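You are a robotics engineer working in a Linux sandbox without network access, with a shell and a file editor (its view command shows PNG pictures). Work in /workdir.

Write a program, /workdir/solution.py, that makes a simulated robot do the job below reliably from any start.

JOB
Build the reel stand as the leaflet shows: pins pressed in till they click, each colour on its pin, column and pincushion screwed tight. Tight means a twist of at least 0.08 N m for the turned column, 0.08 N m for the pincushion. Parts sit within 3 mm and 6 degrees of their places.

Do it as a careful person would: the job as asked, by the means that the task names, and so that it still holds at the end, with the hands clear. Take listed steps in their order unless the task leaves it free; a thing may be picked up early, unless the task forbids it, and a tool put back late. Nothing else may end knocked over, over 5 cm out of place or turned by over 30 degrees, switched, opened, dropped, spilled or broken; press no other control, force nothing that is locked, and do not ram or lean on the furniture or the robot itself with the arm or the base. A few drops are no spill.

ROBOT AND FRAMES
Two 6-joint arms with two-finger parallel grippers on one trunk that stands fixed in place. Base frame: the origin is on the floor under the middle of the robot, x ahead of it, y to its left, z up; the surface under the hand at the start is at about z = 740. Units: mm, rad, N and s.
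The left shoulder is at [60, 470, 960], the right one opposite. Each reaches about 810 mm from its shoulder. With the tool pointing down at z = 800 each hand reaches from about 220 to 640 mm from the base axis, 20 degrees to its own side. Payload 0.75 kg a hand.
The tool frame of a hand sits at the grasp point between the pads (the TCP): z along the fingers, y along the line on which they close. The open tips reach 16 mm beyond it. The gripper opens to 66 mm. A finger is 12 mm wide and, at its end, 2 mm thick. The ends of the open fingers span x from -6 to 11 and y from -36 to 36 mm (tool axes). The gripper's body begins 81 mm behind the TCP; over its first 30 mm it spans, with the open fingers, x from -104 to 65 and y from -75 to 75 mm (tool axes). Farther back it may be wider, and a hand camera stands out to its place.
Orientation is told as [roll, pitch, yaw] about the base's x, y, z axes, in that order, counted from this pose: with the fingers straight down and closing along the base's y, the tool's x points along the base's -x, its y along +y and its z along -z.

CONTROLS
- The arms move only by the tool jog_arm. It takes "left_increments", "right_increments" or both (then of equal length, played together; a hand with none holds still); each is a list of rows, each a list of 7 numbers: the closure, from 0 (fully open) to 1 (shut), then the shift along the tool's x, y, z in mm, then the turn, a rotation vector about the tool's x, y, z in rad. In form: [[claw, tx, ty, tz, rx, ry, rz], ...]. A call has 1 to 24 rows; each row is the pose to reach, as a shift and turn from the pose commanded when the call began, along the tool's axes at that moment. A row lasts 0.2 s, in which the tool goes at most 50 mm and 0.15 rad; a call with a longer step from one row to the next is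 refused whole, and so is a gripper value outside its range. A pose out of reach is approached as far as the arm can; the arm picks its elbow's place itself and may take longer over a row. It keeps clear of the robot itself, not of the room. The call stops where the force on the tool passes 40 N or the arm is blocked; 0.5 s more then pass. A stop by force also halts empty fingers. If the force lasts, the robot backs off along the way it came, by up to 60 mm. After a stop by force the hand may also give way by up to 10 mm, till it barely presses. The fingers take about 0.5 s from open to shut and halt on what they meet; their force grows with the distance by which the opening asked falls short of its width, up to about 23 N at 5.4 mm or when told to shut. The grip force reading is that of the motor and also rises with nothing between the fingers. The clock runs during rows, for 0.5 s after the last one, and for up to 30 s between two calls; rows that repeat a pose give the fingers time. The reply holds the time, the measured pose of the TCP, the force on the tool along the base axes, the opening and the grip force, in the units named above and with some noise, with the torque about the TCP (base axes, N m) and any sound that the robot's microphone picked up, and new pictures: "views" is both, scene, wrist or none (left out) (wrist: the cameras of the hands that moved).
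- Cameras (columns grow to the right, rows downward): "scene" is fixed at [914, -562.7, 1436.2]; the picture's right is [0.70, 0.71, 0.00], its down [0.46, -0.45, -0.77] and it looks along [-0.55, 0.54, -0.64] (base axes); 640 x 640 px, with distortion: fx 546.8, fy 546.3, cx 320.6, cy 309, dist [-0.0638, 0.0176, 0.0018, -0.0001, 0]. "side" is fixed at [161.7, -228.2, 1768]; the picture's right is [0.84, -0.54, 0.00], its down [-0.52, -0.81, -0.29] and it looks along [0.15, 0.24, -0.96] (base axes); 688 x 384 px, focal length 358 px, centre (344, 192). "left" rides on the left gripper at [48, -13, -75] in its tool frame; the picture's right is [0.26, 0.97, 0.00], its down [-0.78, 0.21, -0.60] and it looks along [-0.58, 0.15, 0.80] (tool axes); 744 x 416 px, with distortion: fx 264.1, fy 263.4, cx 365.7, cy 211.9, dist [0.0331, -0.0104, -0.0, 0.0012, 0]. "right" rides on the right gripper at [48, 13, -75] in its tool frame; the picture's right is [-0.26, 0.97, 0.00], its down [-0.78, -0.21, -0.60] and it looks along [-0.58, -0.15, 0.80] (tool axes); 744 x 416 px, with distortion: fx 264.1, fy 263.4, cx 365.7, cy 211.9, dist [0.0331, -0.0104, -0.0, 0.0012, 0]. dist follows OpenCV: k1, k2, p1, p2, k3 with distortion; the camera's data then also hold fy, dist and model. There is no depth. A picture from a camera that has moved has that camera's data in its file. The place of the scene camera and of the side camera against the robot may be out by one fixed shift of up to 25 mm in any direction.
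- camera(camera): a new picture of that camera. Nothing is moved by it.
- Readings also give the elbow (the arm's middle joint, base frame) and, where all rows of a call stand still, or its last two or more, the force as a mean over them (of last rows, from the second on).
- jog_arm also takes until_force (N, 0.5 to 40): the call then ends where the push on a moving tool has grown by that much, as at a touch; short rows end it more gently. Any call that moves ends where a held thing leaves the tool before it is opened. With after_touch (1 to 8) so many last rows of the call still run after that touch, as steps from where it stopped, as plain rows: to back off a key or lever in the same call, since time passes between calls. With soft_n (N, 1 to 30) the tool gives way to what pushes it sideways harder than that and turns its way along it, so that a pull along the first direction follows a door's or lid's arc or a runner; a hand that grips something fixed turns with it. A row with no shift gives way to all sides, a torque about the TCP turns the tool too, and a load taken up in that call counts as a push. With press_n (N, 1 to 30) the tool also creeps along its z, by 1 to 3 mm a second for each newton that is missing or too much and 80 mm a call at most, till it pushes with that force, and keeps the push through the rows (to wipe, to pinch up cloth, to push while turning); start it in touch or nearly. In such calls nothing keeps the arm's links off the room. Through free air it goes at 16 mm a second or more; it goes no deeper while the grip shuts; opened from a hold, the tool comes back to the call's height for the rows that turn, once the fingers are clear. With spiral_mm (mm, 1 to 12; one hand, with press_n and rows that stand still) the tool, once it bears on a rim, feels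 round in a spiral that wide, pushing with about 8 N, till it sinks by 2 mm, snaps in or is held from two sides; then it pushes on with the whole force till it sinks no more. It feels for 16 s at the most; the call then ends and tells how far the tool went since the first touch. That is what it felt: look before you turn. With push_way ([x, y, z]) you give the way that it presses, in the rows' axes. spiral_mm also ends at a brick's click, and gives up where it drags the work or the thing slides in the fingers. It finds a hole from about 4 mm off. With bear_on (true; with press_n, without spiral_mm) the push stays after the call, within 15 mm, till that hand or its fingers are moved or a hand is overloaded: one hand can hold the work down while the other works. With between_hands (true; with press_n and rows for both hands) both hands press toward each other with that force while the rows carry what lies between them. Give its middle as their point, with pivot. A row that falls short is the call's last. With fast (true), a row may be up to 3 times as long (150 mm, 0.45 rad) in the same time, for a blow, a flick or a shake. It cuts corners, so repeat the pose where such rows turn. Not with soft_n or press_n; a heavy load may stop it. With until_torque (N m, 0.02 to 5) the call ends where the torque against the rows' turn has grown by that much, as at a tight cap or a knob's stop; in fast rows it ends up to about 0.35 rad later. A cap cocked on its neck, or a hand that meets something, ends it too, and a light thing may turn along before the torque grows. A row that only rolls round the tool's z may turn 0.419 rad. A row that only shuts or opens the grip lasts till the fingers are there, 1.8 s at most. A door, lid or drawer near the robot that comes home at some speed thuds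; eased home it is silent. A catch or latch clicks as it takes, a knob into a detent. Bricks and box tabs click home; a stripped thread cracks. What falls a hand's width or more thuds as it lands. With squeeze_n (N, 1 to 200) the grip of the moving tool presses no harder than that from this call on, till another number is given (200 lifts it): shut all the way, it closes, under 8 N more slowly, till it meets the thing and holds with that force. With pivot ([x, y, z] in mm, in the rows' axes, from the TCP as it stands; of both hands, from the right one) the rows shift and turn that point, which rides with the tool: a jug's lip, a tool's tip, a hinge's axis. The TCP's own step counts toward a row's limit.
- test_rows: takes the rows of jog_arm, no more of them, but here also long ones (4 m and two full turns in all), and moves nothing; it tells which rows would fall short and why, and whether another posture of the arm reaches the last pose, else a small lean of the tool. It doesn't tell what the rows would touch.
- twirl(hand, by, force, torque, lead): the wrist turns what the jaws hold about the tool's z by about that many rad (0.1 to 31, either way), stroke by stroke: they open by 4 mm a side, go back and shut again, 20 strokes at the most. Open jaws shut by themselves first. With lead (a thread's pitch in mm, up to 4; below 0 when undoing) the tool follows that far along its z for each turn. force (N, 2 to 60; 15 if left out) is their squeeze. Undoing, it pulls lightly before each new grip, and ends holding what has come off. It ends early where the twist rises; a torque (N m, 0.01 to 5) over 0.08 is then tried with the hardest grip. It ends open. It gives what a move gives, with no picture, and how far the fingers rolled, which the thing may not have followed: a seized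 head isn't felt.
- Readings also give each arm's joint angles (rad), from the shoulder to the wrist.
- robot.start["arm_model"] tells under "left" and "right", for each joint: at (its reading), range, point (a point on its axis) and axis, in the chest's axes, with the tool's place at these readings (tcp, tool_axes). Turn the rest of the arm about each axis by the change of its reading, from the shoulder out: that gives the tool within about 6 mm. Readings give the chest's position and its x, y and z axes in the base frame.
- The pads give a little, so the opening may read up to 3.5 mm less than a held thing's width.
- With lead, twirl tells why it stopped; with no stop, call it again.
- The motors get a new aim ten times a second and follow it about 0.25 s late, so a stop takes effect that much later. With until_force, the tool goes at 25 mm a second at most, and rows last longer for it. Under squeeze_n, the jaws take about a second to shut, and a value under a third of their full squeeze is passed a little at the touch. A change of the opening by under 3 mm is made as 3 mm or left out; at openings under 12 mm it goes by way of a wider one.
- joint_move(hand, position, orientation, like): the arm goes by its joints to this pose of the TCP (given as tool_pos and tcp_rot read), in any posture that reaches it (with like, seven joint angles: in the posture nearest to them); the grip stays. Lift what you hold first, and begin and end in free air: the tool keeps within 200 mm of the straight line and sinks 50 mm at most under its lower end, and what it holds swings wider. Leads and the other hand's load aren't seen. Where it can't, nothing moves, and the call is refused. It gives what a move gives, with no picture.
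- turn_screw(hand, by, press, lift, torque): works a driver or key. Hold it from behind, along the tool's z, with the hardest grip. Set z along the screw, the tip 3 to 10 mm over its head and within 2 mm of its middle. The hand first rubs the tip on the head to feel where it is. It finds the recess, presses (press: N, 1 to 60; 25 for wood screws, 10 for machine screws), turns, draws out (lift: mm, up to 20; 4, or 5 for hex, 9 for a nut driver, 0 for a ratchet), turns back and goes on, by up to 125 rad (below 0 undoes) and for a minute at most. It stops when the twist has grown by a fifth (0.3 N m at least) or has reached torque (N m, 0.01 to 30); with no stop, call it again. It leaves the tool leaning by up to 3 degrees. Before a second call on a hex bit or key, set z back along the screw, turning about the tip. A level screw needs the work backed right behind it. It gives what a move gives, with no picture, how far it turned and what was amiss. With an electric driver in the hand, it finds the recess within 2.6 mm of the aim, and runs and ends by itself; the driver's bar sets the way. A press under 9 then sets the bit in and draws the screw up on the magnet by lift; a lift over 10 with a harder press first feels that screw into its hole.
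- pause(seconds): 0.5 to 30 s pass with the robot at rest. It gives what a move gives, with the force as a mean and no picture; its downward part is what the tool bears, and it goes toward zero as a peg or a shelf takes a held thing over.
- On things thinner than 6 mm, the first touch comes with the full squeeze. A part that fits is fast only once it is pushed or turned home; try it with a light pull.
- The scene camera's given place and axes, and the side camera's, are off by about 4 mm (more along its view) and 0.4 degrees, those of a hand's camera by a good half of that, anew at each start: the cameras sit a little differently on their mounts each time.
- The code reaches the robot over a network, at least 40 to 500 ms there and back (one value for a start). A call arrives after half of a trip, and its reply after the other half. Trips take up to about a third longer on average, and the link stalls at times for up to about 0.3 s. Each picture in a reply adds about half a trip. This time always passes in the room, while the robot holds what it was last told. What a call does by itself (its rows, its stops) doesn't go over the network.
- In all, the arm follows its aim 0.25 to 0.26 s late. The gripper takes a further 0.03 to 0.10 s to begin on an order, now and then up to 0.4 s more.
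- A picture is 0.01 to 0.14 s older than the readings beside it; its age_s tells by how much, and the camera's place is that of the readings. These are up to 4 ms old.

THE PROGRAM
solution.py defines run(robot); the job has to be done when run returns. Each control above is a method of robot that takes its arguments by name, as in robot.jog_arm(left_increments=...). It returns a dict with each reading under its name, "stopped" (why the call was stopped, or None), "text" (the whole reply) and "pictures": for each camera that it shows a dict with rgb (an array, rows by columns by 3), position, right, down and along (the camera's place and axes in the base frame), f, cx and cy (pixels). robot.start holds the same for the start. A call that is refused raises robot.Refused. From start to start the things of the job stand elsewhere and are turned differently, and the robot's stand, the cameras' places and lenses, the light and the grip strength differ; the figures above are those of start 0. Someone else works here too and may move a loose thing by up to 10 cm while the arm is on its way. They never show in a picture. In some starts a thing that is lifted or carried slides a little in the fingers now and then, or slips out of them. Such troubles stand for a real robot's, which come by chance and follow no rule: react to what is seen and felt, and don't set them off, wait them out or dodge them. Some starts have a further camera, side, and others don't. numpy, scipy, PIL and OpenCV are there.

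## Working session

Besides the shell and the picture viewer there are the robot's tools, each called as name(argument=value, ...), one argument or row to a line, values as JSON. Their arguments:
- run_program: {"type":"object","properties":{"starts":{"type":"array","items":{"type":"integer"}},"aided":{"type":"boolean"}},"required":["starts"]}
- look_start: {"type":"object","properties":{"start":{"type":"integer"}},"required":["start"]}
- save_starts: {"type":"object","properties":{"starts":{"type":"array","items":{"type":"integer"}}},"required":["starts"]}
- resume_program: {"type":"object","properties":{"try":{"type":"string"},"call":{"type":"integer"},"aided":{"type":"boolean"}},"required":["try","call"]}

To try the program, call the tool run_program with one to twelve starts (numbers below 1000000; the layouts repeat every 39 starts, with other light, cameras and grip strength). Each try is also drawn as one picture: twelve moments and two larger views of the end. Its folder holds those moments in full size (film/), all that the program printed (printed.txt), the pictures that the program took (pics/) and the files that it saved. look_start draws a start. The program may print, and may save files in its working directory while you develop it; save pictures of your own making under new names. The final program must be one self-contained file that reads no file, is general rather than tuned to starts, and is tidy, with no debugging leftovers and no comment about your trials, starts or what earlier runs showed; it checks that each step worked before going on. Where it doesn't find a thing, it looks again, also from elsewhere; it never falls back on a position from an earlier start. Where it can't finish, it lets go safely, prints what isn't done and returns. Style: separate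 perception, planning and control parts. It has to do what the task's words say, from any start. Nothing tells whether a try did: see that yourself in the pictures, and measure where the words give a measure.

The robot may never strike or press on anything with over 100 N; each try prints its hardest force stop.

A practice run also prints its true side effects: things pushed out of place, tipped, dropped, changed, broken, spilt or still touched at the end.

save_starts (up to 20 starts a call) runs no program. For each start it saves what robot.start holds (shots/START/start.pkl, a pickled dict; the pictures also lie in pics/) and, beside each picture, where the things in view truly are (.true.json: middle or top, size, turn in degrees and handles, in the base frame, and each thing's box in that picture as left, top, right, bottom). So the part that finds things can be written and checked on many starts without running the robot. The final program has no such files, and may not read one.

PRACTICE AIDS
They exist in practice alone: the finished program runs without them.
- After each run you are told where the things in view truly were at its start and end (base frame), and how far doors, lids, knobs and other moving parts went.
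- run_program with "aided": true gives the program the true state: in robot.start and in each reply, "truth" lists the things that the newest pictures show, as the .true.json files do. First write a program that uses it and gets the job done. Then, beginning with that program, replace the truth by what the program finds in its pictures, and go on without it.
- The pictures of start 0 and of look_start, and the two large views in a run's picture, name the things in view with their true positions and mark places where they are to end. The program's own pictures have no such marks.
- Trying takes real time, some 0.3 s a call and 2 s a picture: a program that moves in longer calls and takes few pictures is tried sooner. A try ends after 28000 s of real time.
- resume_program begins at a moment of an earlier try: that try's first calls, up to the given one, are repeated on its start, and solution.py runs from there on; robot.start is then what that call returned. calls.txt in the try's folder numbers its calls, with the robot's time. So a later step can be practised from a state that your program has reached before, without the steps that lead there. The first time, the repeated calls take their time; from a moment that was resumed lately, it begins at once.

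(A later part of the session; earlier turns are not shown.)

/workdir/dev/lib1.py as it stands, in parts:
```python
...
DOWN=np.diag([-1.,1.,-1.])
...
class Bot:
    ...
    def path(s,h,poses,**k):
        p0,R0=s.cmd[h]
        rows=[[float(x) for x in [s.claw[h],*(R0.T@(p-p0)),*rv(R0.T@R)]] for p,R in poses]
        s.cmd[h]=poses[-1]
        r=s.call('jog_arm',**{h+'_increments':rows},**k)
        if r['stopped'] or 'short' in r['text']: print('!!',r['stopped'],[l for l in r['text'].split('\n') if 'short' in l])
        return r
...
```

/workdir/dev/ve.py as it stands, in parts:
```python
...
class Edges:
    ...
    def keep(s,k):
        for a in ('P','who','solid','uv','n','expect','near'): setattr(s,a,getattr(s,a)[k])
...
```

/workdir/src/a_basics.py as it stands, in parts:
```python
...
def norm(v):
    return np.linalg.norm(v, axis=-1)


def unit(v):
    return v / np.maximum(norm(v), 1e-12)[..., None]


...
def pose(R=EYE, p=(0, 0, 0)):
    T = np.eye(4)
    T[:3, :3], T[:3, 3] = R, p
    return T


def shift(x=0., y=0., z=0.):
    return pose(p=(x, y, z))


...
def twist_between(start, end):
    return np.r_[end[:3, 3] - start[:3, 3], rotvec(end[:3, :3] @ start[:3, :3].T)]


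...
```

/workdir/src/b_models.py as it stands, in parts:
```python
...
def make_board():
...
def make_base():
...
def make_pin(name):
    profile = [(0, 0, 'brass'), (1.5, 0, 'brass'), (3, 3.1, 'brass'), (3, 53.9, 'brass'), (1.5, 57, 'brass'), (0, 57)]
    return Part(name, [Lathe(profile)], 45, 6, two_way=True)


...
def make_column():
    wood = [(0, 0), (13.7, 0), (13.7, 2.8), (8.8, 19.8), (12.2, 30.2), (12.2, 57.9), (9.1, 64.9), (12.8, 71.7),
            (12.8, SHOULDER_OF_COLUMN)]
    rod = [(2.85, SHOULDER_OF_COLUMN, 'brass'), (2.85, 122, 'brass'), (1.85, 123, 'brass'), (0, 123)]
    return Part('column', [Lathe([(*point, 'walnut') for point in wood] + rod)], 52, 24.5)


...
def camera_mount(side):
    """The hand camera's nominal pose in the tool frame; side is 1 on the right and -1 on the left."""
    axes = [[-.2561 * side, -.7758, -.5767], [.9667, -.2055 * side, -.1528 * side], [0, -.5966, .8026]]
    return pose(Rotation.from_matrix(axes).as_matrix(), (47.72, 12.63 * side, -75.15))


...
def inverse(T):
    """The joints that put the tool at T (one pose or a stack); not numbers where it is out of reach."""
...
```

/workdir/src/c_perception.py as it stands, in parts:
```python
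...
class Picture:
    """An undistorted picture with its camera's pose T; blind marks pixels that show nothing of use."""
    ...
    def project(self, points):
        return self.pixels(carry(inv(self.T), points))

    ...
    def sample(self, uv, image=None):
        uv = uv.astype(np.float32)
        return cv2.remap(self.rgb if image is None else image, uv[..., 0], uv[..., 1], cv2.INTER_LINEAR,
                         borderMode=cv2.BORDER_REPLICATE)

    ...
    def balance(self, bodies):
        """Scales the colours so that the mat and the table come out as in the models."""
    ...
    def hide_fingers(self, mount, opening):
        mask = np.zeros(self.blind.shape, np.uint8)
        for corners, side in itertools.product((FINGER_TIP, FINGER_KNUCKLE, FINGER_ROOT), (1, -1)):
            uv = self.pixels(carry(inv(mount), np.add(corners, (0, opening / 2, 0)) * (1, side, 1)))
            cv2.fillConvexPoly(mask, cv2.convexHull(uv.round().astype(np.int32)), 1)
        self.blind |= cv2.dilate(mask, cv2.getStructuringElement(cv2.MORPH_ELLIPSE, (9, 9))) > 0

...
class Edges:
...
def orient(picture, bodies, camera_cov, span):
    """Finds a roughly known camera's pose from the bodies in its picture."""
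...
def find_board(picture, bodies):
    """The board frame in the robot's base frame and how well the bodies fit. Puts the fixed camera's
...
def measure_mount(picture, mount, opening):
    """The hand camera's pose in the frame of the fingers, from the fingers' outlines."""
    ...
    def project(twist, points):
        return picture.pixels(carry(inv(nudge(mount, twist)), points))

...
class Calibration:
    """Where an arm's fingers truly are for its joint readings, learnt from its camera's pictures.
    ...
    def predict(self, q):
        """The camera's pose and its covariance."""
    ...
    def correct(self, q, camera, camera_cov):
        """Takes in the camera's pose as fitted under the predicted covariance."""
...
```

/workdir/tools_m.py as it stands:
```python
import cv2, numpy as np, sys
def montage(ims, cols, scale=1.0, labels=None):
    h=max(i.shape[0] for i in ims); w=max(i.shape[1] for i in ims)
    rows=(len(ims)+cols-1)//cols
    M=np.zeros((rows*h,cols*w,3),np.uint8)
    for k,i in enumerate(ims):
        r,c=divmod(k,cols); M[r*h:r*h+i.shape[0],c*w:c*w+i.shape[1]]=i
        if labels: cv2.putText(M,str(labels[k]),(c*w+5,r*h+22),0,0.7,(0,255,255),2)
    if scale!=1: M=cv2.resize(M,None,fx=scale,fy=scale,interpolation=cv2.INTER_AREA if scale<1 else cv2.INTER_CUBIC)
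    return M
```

View /workdir/v/a.png

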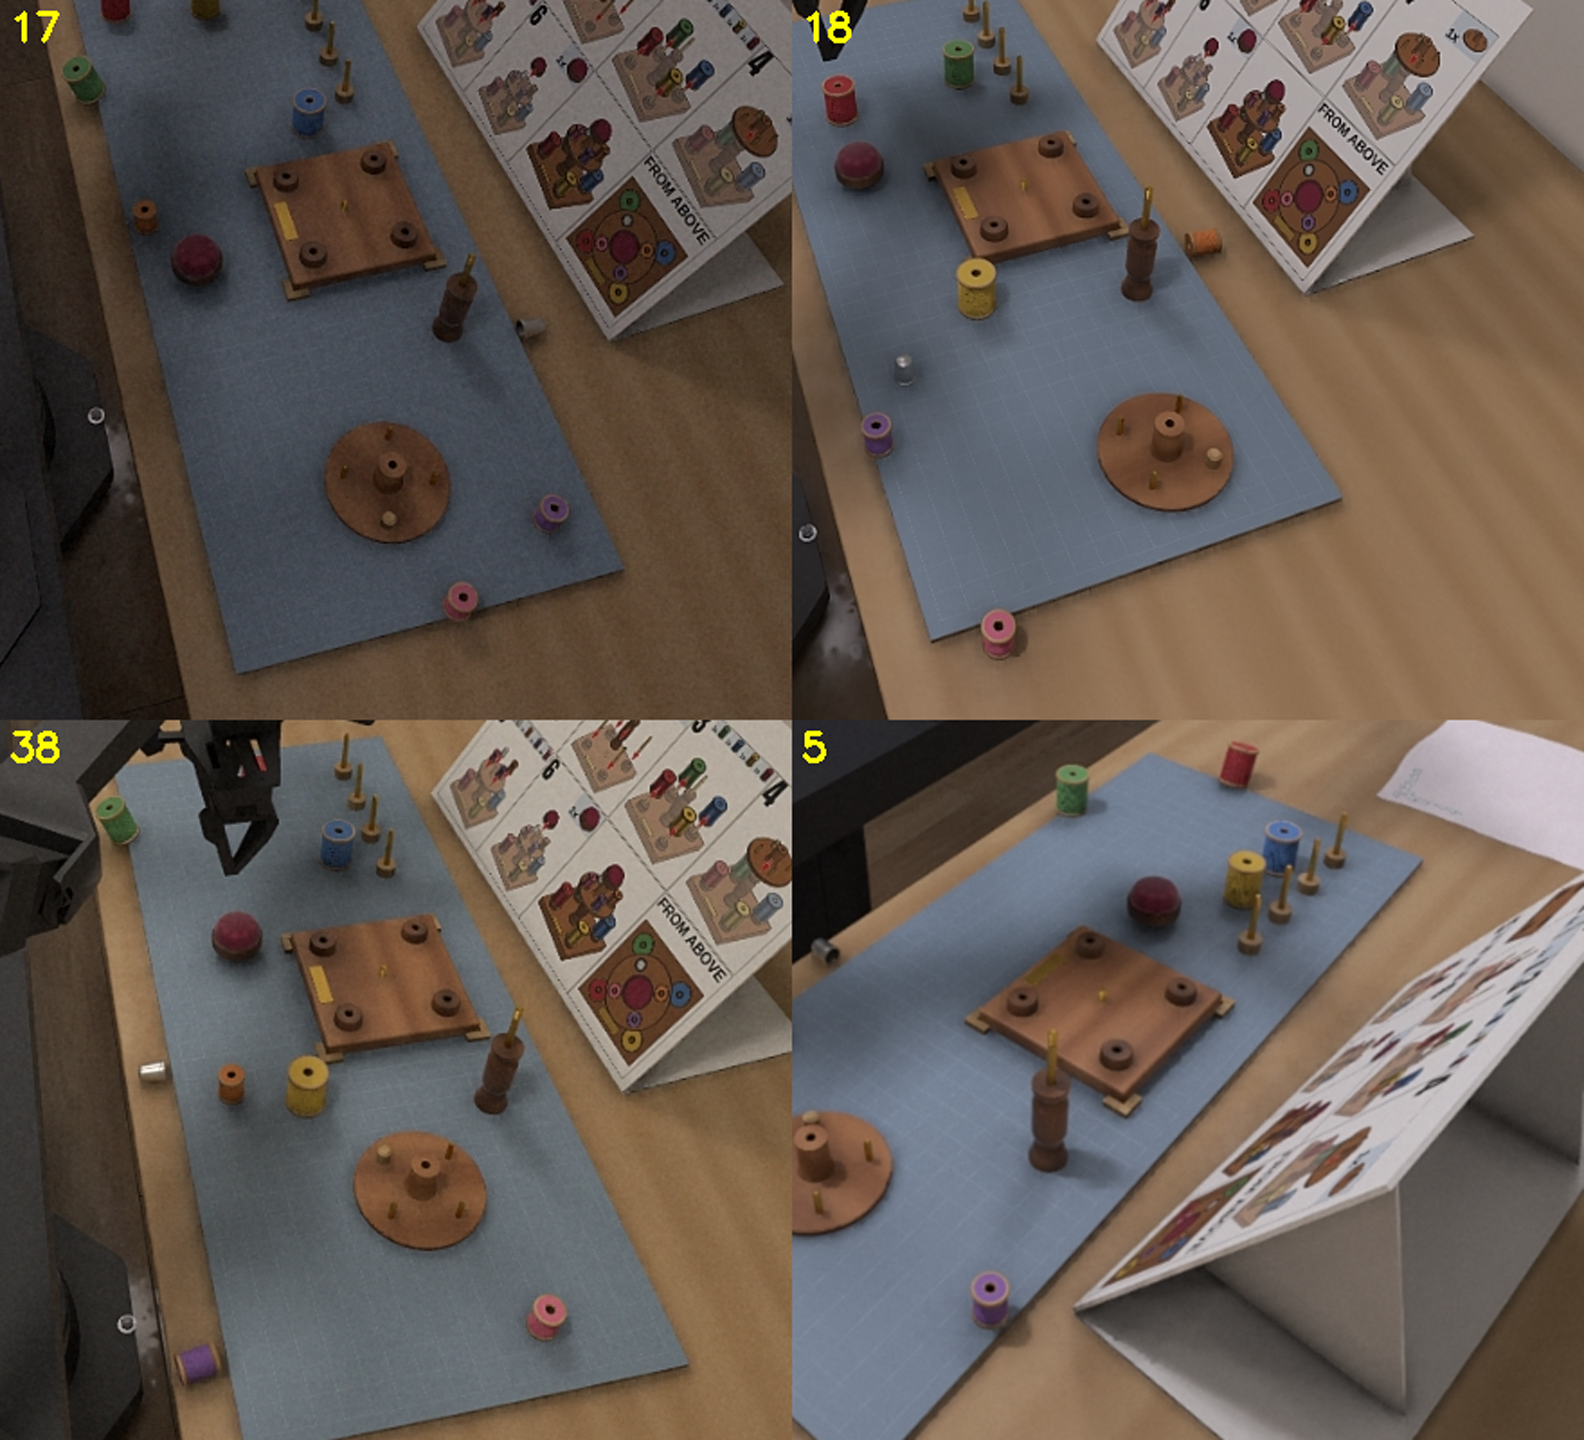

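```bash
cd /workdir; cat > dev/lf.py <<'E'
import sys,pickle
sys.path.insert(0,'/workdir')
from tools_m import montage
exec(open('/workdir/dev/p1.py').read().split("if __name__")[0])
def one(s):
    st=pickle.load(open(f'/workdir/shots/{s}/start.pkl','rb'))
    P=Picture(st['pictures']['scene'])
    fixed=[make_board(),make_base(),make_column()]+[make_pin('pin') for k in range(4)]
    fixed[2].T=shift(*COLUMN_STAND)
    for p,h in zip(fixed[3:],HOLDERS): p.T=shift(*h)
    B,q=find_board(P,fixed)
    Y,X=np.meshgrid(np.arange(300,-300,-1.6),np.arange(260,80,-1.6))
    im=np.clip(P.sample(P.project(np.dstack([X,Y,0*X-6])))*1.1,0,255).astype(np.uint8)[...,::-1].copy()
    for x in (150,200): im[int((260-x)/1.6),::6]=(0,0,255)
    for y in (-200,200): im[::6,int((300-y)/1.6)]=(0,0,255)
    return im
from multiprocessing import Pool
with Pool(2) as p: ims=p.map(one,range(39))
cv2.imwrite('/workdir/v/a.png',montage(ims,5,1,list(range(39))))
E
export OMP_NUM_THREADS=1 OPENBLAS_NUM_THREADS=1; python dev/lf.py
```

```text
(no output)
```

View /workdir/v/a.png

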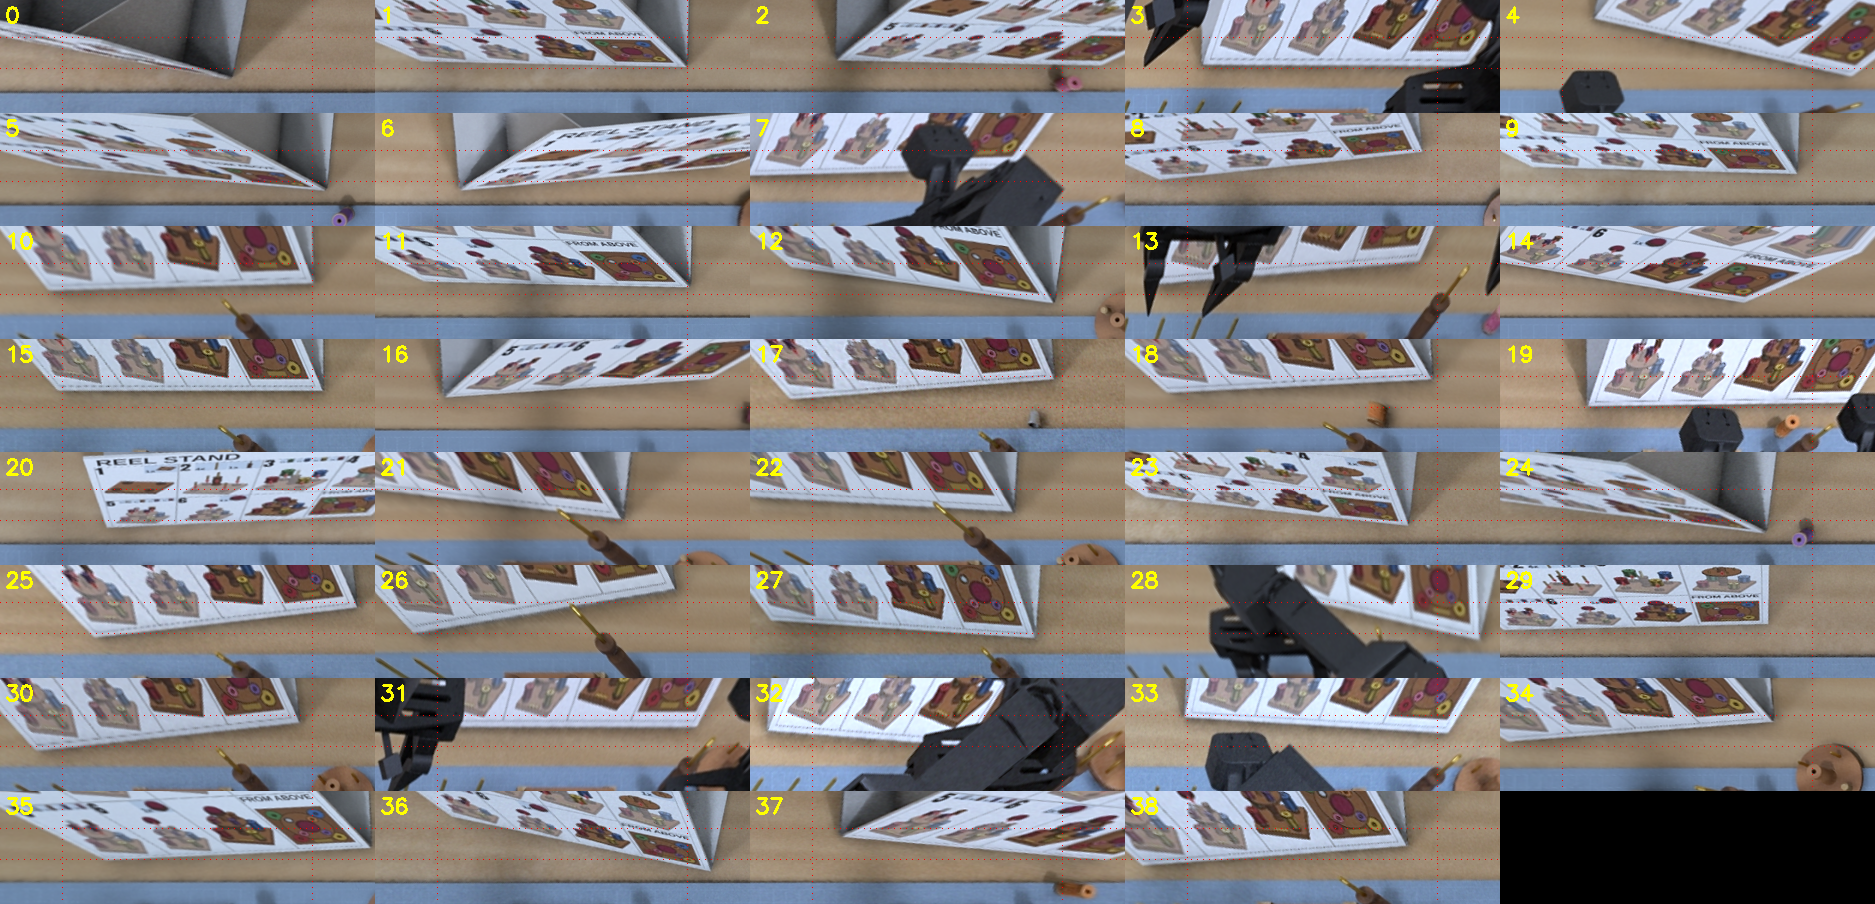

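```bash
cd /workdir; cat > dev/r1.py <<'E'
# calibrate on logged pictures; keep the posed pictures
import sys,pickle,glob,json,time
exec(open('/workdir/dev/p1.py').read().split("def one")[0])
RUNS=[('006_start1',1),('006_start4',4),('006_start8',8),('006_start13',13),('007_start3',3),('007_start5',5),('007_start12',12),('007_start22',22),('007_start29',29),('007_start38',38)]
def readq(r,h):
    side=1 if h=='right' else -1
    T=pose(Rotation.from_euler('xyz',r[h+'_tcp_rot']).as_matrix()@DOWN,np.array(r[h+'_tool_pos'])-(60,-470*side,960))
    return inverse(T)
def one(a):
    run,s=a
    st=pickle.load(open(f'/workdir/shots/{s}/start.pkl','rb'))
    P=Picture(st['pictures']['scene']);fixed=[make_board(),make_base()]
    B,q=find_board(P,fixed);out=f'{s} board q{q:.2f}';keep=[P]
    L=pickle.load(open(f'/workdir/runs/{run}/log.pkl','rb'))
    for h,side in(('left',-1),('right',1)):
        cal=Calibration(inv(B)@shift(60,-470*side,960),side)
        cal.mount,mq=measure_mount(Picture(st['pictures'][h]),cal.mount,66.)
        out+=f'\n {h} mount {mq:.2f} {twist_between(camera_mount(side),cal.mount)[:3]}:'
        last=None
        for e in L:
            if 'left_tool_pos' in e['r']: last=e['r']
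            if h not in e['pics'] or last is None: continue
            t0=time.time()
            q=readq(last,h);P=Picture(e['pics'][h]);P.hide_fingers(cal.mount,last[h+'_opening'])
            P.T,cov=cal.predict(q);T0=P.T;doubt=np.sqrt(np.trace(cov[3:,3:]))
            if doubt>.03: orient(P,fixed,cov,min(2*doubt,.2))
            P.balance(fixed)
            cov0=cov;Tm=P.T
            res=fit(P,fixed,cov)
            if res.quality>.3 and sum(res.counts.values())>20: cal.correct(q,P.T,res.camera_cov);keep.append(P)
            tw=twist_between(T0,P.T)
            out+=f' [{doubt*1e3:.0f} q{res.quality:.2f} n{sum(res.counts.values()):.0f} {norm(tw[:3]):.1f}mm {norm(tw[3:])*1e3:.0f}]'
    pickle.dump([(p.__dict__) for p in keep[:1]+keep[1::3]],open(f'/workdir/v/posed{s}.pkl','wb'))
    return out
if __name__=='__main__':
    from multiprocessing import Pool
    with Pool(2) as p:
        for o in p.imap(one,RUNS): print(o,flush=True)
E
export OMP_NUM_THREADS=1 OPENBLAS_NUM_THREADS=1; time python dev/r1.py | cut -c1-420
```

```text
1 board q0.90
 left mount 0.88 [ 0.5 -0.7  0.2]:
 right mount 0.92 [ 3.   1.2 -3.2]: [110 q0.85 n526 8.0mm 67] [61 q0.79 n429 2.4mm 6] [37 q0.76 n503 1.2mm 15] [27 q0.87 n436 2.3mm 15] [16 q0.72 n636 0.3mm 2] [13 q0.82 n268 0.2mm 1] [11 q0.86 n443 0.8mm 2] [9 q0.88 n404 0.2mm 2] [10 q0.82 n438 0.6mm 3] [9 q0.74 n615 0.7mm 1] [8 q0.79 n555 0.2mm 3] [8 q0.86 n451 0.2mm 1] [8 q0.83 n432 0.4mm 1] [8 q0.90 n414 0.3mm 2] [7 q0.79 n405 0.4mm 2] [5 q0.81 n418 0.2mm 1] [5 q
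4 board q0.75
 left mount 0.91 [-1.2 -0.2 -2.8]:
 right mount 0.94 [ 1.5 -0.  -3.8]: [110 q0.82 n391 17.4mm 16] [62 q0.77 n509 0.8mm 14] [39 q0.87 n418 2.0mm 17] [23 q0.73 n626 0.2mm 1] [16 q0.87 n457 0.4mm 2] [11 q0.89 n402 0.6mm 1] [12 q0.84 n444 0.4mm 3] [10 q0.75 n582 0.4mm 0] [9 q0.82 n553 0.6mm 2] [8 q0.87 n426 0.2mm 2] [9 q0.83 n461 0.5mm 2] [9 q0.92 n392 0.2mm 1] [8 q0.80 n550 0.2mm 2] [8 q0.83 n359 0.4mm 1] [8 q0.82 n454 0.4mm 2] [5 q0.80 n463 0.7mm 3] [4 
8 board q0.86
 left mount 0.88 [-0.1  1.2  2.5]:
 right mount 0.64 [0.8 1.2 2.5]: [110 q0.79 n489 19.7mm 61] [62 q0.78 n484 1.0mm 10] [38 q0.85 n384 1.5mm 10] [23 q0.73 n599 0.2mm 3] [16 q0.86 n404 0.4mm 3] [11 q0.87 n404 0.3mm 1] [12 q0.75 n641 0.7mm 2] [10 q0.79 n551 0.2mm 2] [9 q0.85 n498 0.5mm 1] [9 q0.80 n405 0.5mm 2] [9 q0.87 n432 0.3mm 2] [7 q0.78 n450 0.5mm 2] [8 q0.82 n439 0.2mm 2] [7 q0.78 n676 0.8mm 2] [7 q0.78 n451 0.4mm 2] [5 q0.79 n445 0.3mm 2] [4 q0.
13 board q0.91
 left mount 0.86 [-3.   0.5  4.9]:
 right mount 0.81 [1.3 2.5 1.4]: [110 q0.84 n567 4.1mm 91] [61 q0.81 n445 1.3mm 7] [37 q0.78 n444 0.9mm 4] [27 q0.87 n396 1.8mm 13] [16 q0.72 n646 0.6mm 3] [13 q0.77 n309 1.1mm 2] [11 q0.86 n435 0.8mm 2] [9 q0.89 n427 0.3mm 0] [10 q0.84 n410 0.3mm 1] [9 q0.75 n614 0.6mm 1] [8 q0.80 n532 0.1mm 1] [8 q0.86 n470 0.2mm 1] [8 q0.85 n370 0.3mm 1] [8 q0.90 n388 0.2mm 1] [8 q0.80 n440 0.2mm 2] [5 q0.79 n450 0.3mm 1] [5 q0.81
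3 board q0.77
 left mount 0.86 [ 0.5 -0.9  2.3]: [110 q0.97 n315 12.1mm 58] [60 q0.97 n283 0.3mm 1] [33 q0.93 n329 0.3mm 1] [19 q0.83 n341 0.5mm 1] [11 q0.85 n349 0.4mm 2] [7 q0.95 n312 0.2mm 1] [17 q0.83 n358 4.2mm 8] [10 q0.78 n420 0.4mm 2] [11 q0.75 n489 0.4mm 4] [9 q0.86 n361 0.4mm 1] [8 q0.76 n426 0.3mm 2] [8 q0.89 n299 0.7mm 2] [10 q0.88 n331 1.1mm 2] [8 q0.85 n398 0.7mm 3] [8 q0.74 n489 0.3mm 3] [8 q0.63 n280 0.3mm 1] [9 q0
 right mount 0.85 [-0.8  1.9  3.1]: [110 q0.87 n474 13.4mm 17] [60 q0.86 n432 0.3mm 2] [33 q0.85 n345 0.2mm 1] [19 q0.82 n343 0.4mm 1] [11 q0.81 n365 0.4mm 1] [7 q0.85 n476 0.1mm 1] [10 q1.00 n89 1.5mm 3] [9 q1.00 n80 0.4mm 1] [9 q0.97 n115 1.6mm 2] [12 q0.60 n124 1.0mm 3] [9 q0.80 n98 0.4mm 2] [9 q0.77 n372 1.6mm 4] [8 q0.84 n493 1.0mm 2] [8 q0.88 n403 0.3mm 1] [6 q0.88 n412 0.2mm 1] [8 q0.86 n170 0.7mm 1] [7 q0.88 
5 board q0.92
 left mount 0.83 [ 1.1  0.8 -1.9]: [110 q0.84 n282 20.2mm 73] [60 q0.82 n227 0.7mm 2] [33 q0.82 n240 0.3mm 1] [19 q0.84 n250 0.3mm 1] [11 q0.87 n279 0.4mm 2] [7 q0.86 n281 0.2mm 1] [15 q0.84 n327 2.5mm 8] [9 q0.81 n363 0.7mm 1] [12 q0.82 n428 2.1mm 9] [9 q0.84 n345 1.0mm 1] [9 q0.86 n325 1.5mm 3] [9 q0.60 n300 1.9mm 7] [8 q0.78 n294 2.6mm 7] [8 q0.90 n288 1.5mm 7] [9 q0.80 n447 2.5mm 8] [8 q0.68 n237 0.7mm 7] [8 q0.7
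 right mount 0.80 [-2.   2.  -0.5]: [110 q0.84 n451 19.0mm 47] [60 q0.83 n399 0.3mm 1] [33 q0.84 n325 0.3mm 1] [19 q0.82 n294 0.4mm 2] [11 q0.77 n312 0.1mm 1] [7 q0.83 n447 0.1mm 0] [11 q0.94 n99 2.3mm 3] [20 q0.90 n103 2.8mm 10] [12 q0.79 n275 1.5mm 2] [11 q0.94 n87 0.3mm 2] [9 q0.71 n590 1.4mm 4] [8 q0.89 n338 0.2mm 2] [10 q0.80 n341 0.9mm 5] [8 q0.52 n246 0.8mm 5] [7 q0.63 n391 0.8mm 5] [8 q0.79 n394 0.5mm 3] [7 q
12 board q0.89
 left mount 0.76 [ 3.6 -2.9 -2.8]: [110 q0.91 n345 26.0mm 95] [60 q0.90 n344 0.2mm 0] [33 q0.86 n398 0.4mm 2] [19 q0.86 n463 0.2mm 1] [11 q0.87 n487 0.2mm 1] [7 q0.90 n351 0.3mm 1] [12 q0.83 n410 0.5mm 3] [12 q0.86 n313 0.3mm 3] [9 q0.85 n500 0.4mm 3] [8 q0.81 n484 0.3mm 1] [8 q0.82 n410 0.4mm 2]
 right mount 0.83 [-1.2 -0.4  1. ]: [110 q0.88 n426 27.7mm 84] [60 q0.89 n385 0.2mm 1] [33 q0.87 n372 0.1mm 2] [19 q0.88 n385 0.2mm 2] [11 q0.85 n455 0.2mm 1] [7 q0.89 n424 0.1mm 1] [11 q0.75 n76 2.7mm 8] [10 q0.48 n56 2.6mm 0] [12 q0.49 n57 1.1mm 2] [9 q0.37 n51 0.6mm 1] [9 q0.94 n109 0.9mm 3] [8 q0.80 n225 0.8mm 2] [8 q0.84 n228 0.3mm 2] [8 q0.76 n160 0.7mm 2]
22 board q0.89
 left mount 0.88 [ 3.1 -2.2 -1.3]: [110 q0.91 n511 14.9mm 63] [60 q0.93 n449 0.3mm 1] [33 q0.89 n450 0.4mm 2] [19 q0.88 n445 0.2mm 1] [11 q0.90 n493 0.3mm 1] [7 q0.90 n511 0.2mm 2] [13 q0.87 n380 2.9mm 6] [9 q0.77 n573 1.1mm 6] [9 q0.83 n436 0.9mm 5] [9 q0.75 n443 1.0mm 3] [7 q0.80 n407 0.9mm 4] [8 q0.87 n280 1.0mm 2] [8 q0.85 n305 0.5mm 3] [8 q0.87 n293 1.0mm 5] [8 q0.90 n354 0.5mm 1] [7 q0.88 n346 0.3mm 3] [10 q0.8
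 right mount 0.84 [ 1.1 -2.7 -3. ]: [110 q0.91 n361 14.7mm 66] [60 q0.98 n290 0.1mm 1] [33 q0.99 n297 0.1mm 0] [19 q0.96 n272 0.1mm 0] [11 q0.91 n289 0.1mm 0] [7 q0.92 n358 0.1mm 1] [9 q0.89 n109 0.9mm 6] [13 q0.89 n154 2.1mm 5] [10 q0.92 n115 1.0mm 1] [9 q0.94 n118 0.6mm 1] [12 q0.90 n154 0.7mm 4] [8 q0.87 n543 1.0mm 1] [8 q0.71 n409 0.3mm 2] [8 q0.76 n442 0.3mm 2] [8 q0.77 n439 1.3mm 1] [8 q0.89 n543 1.0mm 4] [6 q0
29 board q0.90
 left mount 0.82 [ 0.4 -1.   0.2]: [110 q0.93 n360 21.6mm 48] [60 q0.91 n347 0.3mm 1] [33 q0.90 n338 0.3mm 1] [19 q0.86 n377 0.2mm 1] [11 q0.85 n380 0.2mm 0] [7 q0.93 n349 0.2mm 2] [13 q0.83 n400 4.0mm 5] [11 q0.77 n403 0.7mm 3] [9 q0.81 n490 0.7mm 2] [10 q0.87 n396 0.4mm 4] [9 q0.82 n424 0.4mm 2] [8 q0.82 n377 0.7mm 1] [8 q0.89 n302 0.5mm 1] [8 q0.80 n324 0.6mm 2] [8 q0.85 n441 0.5mm 2] [10 q0.77 n205 0.4mm 4] [8 q0
 right mount 0.77 [-1.6  0.5  2.9]: [110 q0.89 n408 19.7mm 68] [60 q0.91 n380 0.3mm 2] [33 q0.96 n326 0.1mm 0] [19 q0.92 n302 0.3mm 0] [11 q0.87 n300 0.1mm 0] [7 q0.90 n410 0.2mm 1] [10 q0.70 n209 1.1mm 5] [10 q0.74 n82 0.6mm 1] [13 q0.74 n137 0.6mm 3] [9 q0.70 n71 0.2mm 1] [9 q0.76 n75 1.5mm 3] [10 q0.88 n268 1.3mm 5] [8 q0.79 n252 0.9mm 1] [8 q0.83 n265 0.6mm 3] [8 q0.77 n217 0.4mm 2]
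38 board q0.90
 left mount 0.88 [-1.2 -3.2 -0.2]: [110 q0.92 n372 18.5mm 73] [60 q0.91 n331 0.3mm 0] [33 q0.91 n336 0.1mm 1] [19 q0.90 n348 0.1mm 0] [11 q0.86 n360 0.2mm 0] [7 q0.93 n374 0.3mm 1] [11 q0.82 n437 6.1mm 6] [11 q0.85 n302 0.6mm 5] [11 q0.81 n445 0.9mm 3] [11 q0.86 n375 0.3mm 1] [7 q0.80 n387 0.3mm 3] [8 q0.81 n252 0.9mm 2] [8 q0.88 n296 0.7mm 4] [7 q0.88 n339 0.8mm 4] [9 q0.83 n364 0.9mm 2] [8 q0.81 n410 0.4mm 1] [8 q0
 right mount 0.78 [-0.6  0.6  0.9]: [110 q0.93 n392 18.5mm 21] [60 q0.96 n344 0.3mm 1] [33 q0.97 n332 0.4mm 1] [19 q0.90 n320 0.4mm 0] [11 q0.88 n310 0.1mm 1] [7 q0.92 n391 0.2mm 1] [16 q0.89 n99 3.2mm 16] [10 q0.67 n150 1.3mm 6] [10 q0.92 n149 0.9mm 6] [9 q0.83 n322 0.4mm 2] [8 q0.84 n153 0.8mm 3] [8 q0.81 n350 0.7mm 1] [8 q0.72 n496 1.3mm 2] [8 q0.85 n350 1.5mm 3] [11 q0.71 n301 0.4mm 7] [8 q0.86 n323 0.7mm 2] [7 q
real	0m24.910s
user	0m45.677s
sys	0m1.300s
```

```bash
cd /workdir; cat > dev/lf.py <<'E'
import sys,pickle
sys.path.insert(0,'/workdir')
from tools_m import montage
exec(open('/workdir/dev/p1.py').read().split("if __name__")[0])
def one(a):
    s,x0,y0,x1,y1=a
    st=pickle.load(open(f'/workdir/shots/{s}/start.pkl','rb'))
    P=Picture(st['pictures']['scene'])
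    B,q=find_board(P,[make_board(),make_base()])
    d=unit(np.array([x1-x0,y1-y0,0.]))
    U,Z=np.meshgrid(np.arange(-40,320,.8),np.arange(300,-20,-.8))
    im=np.clip(P.sample(P.project(np.array([x0,y0,-6])+U[...,None]*d+Z[...,None]*UP))*1.1,0,255).astype(np.uint8)[...,::-1].copy()
    for x in range(0,301,50): im[::6,int((x+40)/.8)]=(0,0,255);im[int((300-x)/.8),::6]=(0,0,255)
    return im
f=lambda s,u,v,u2,v2:(s,260-1.6*(v-113*(s//5)),300-1.6*(u-375*(s%5)),260-1.6*(v2-113*(s//5)),300-1.6*(u2-375*(s%5)))
ims=[one(a) for a in [f(5,326,188,333,114),f(0,233,76,248,1),f(24,1766,531,1775,453),f(36,710,870,726,792)]]
cv2.imwrite('/workdir/v/a.png',montage(ims,4,1))
E
python dev/lf.py
```

```text
(no output)
```

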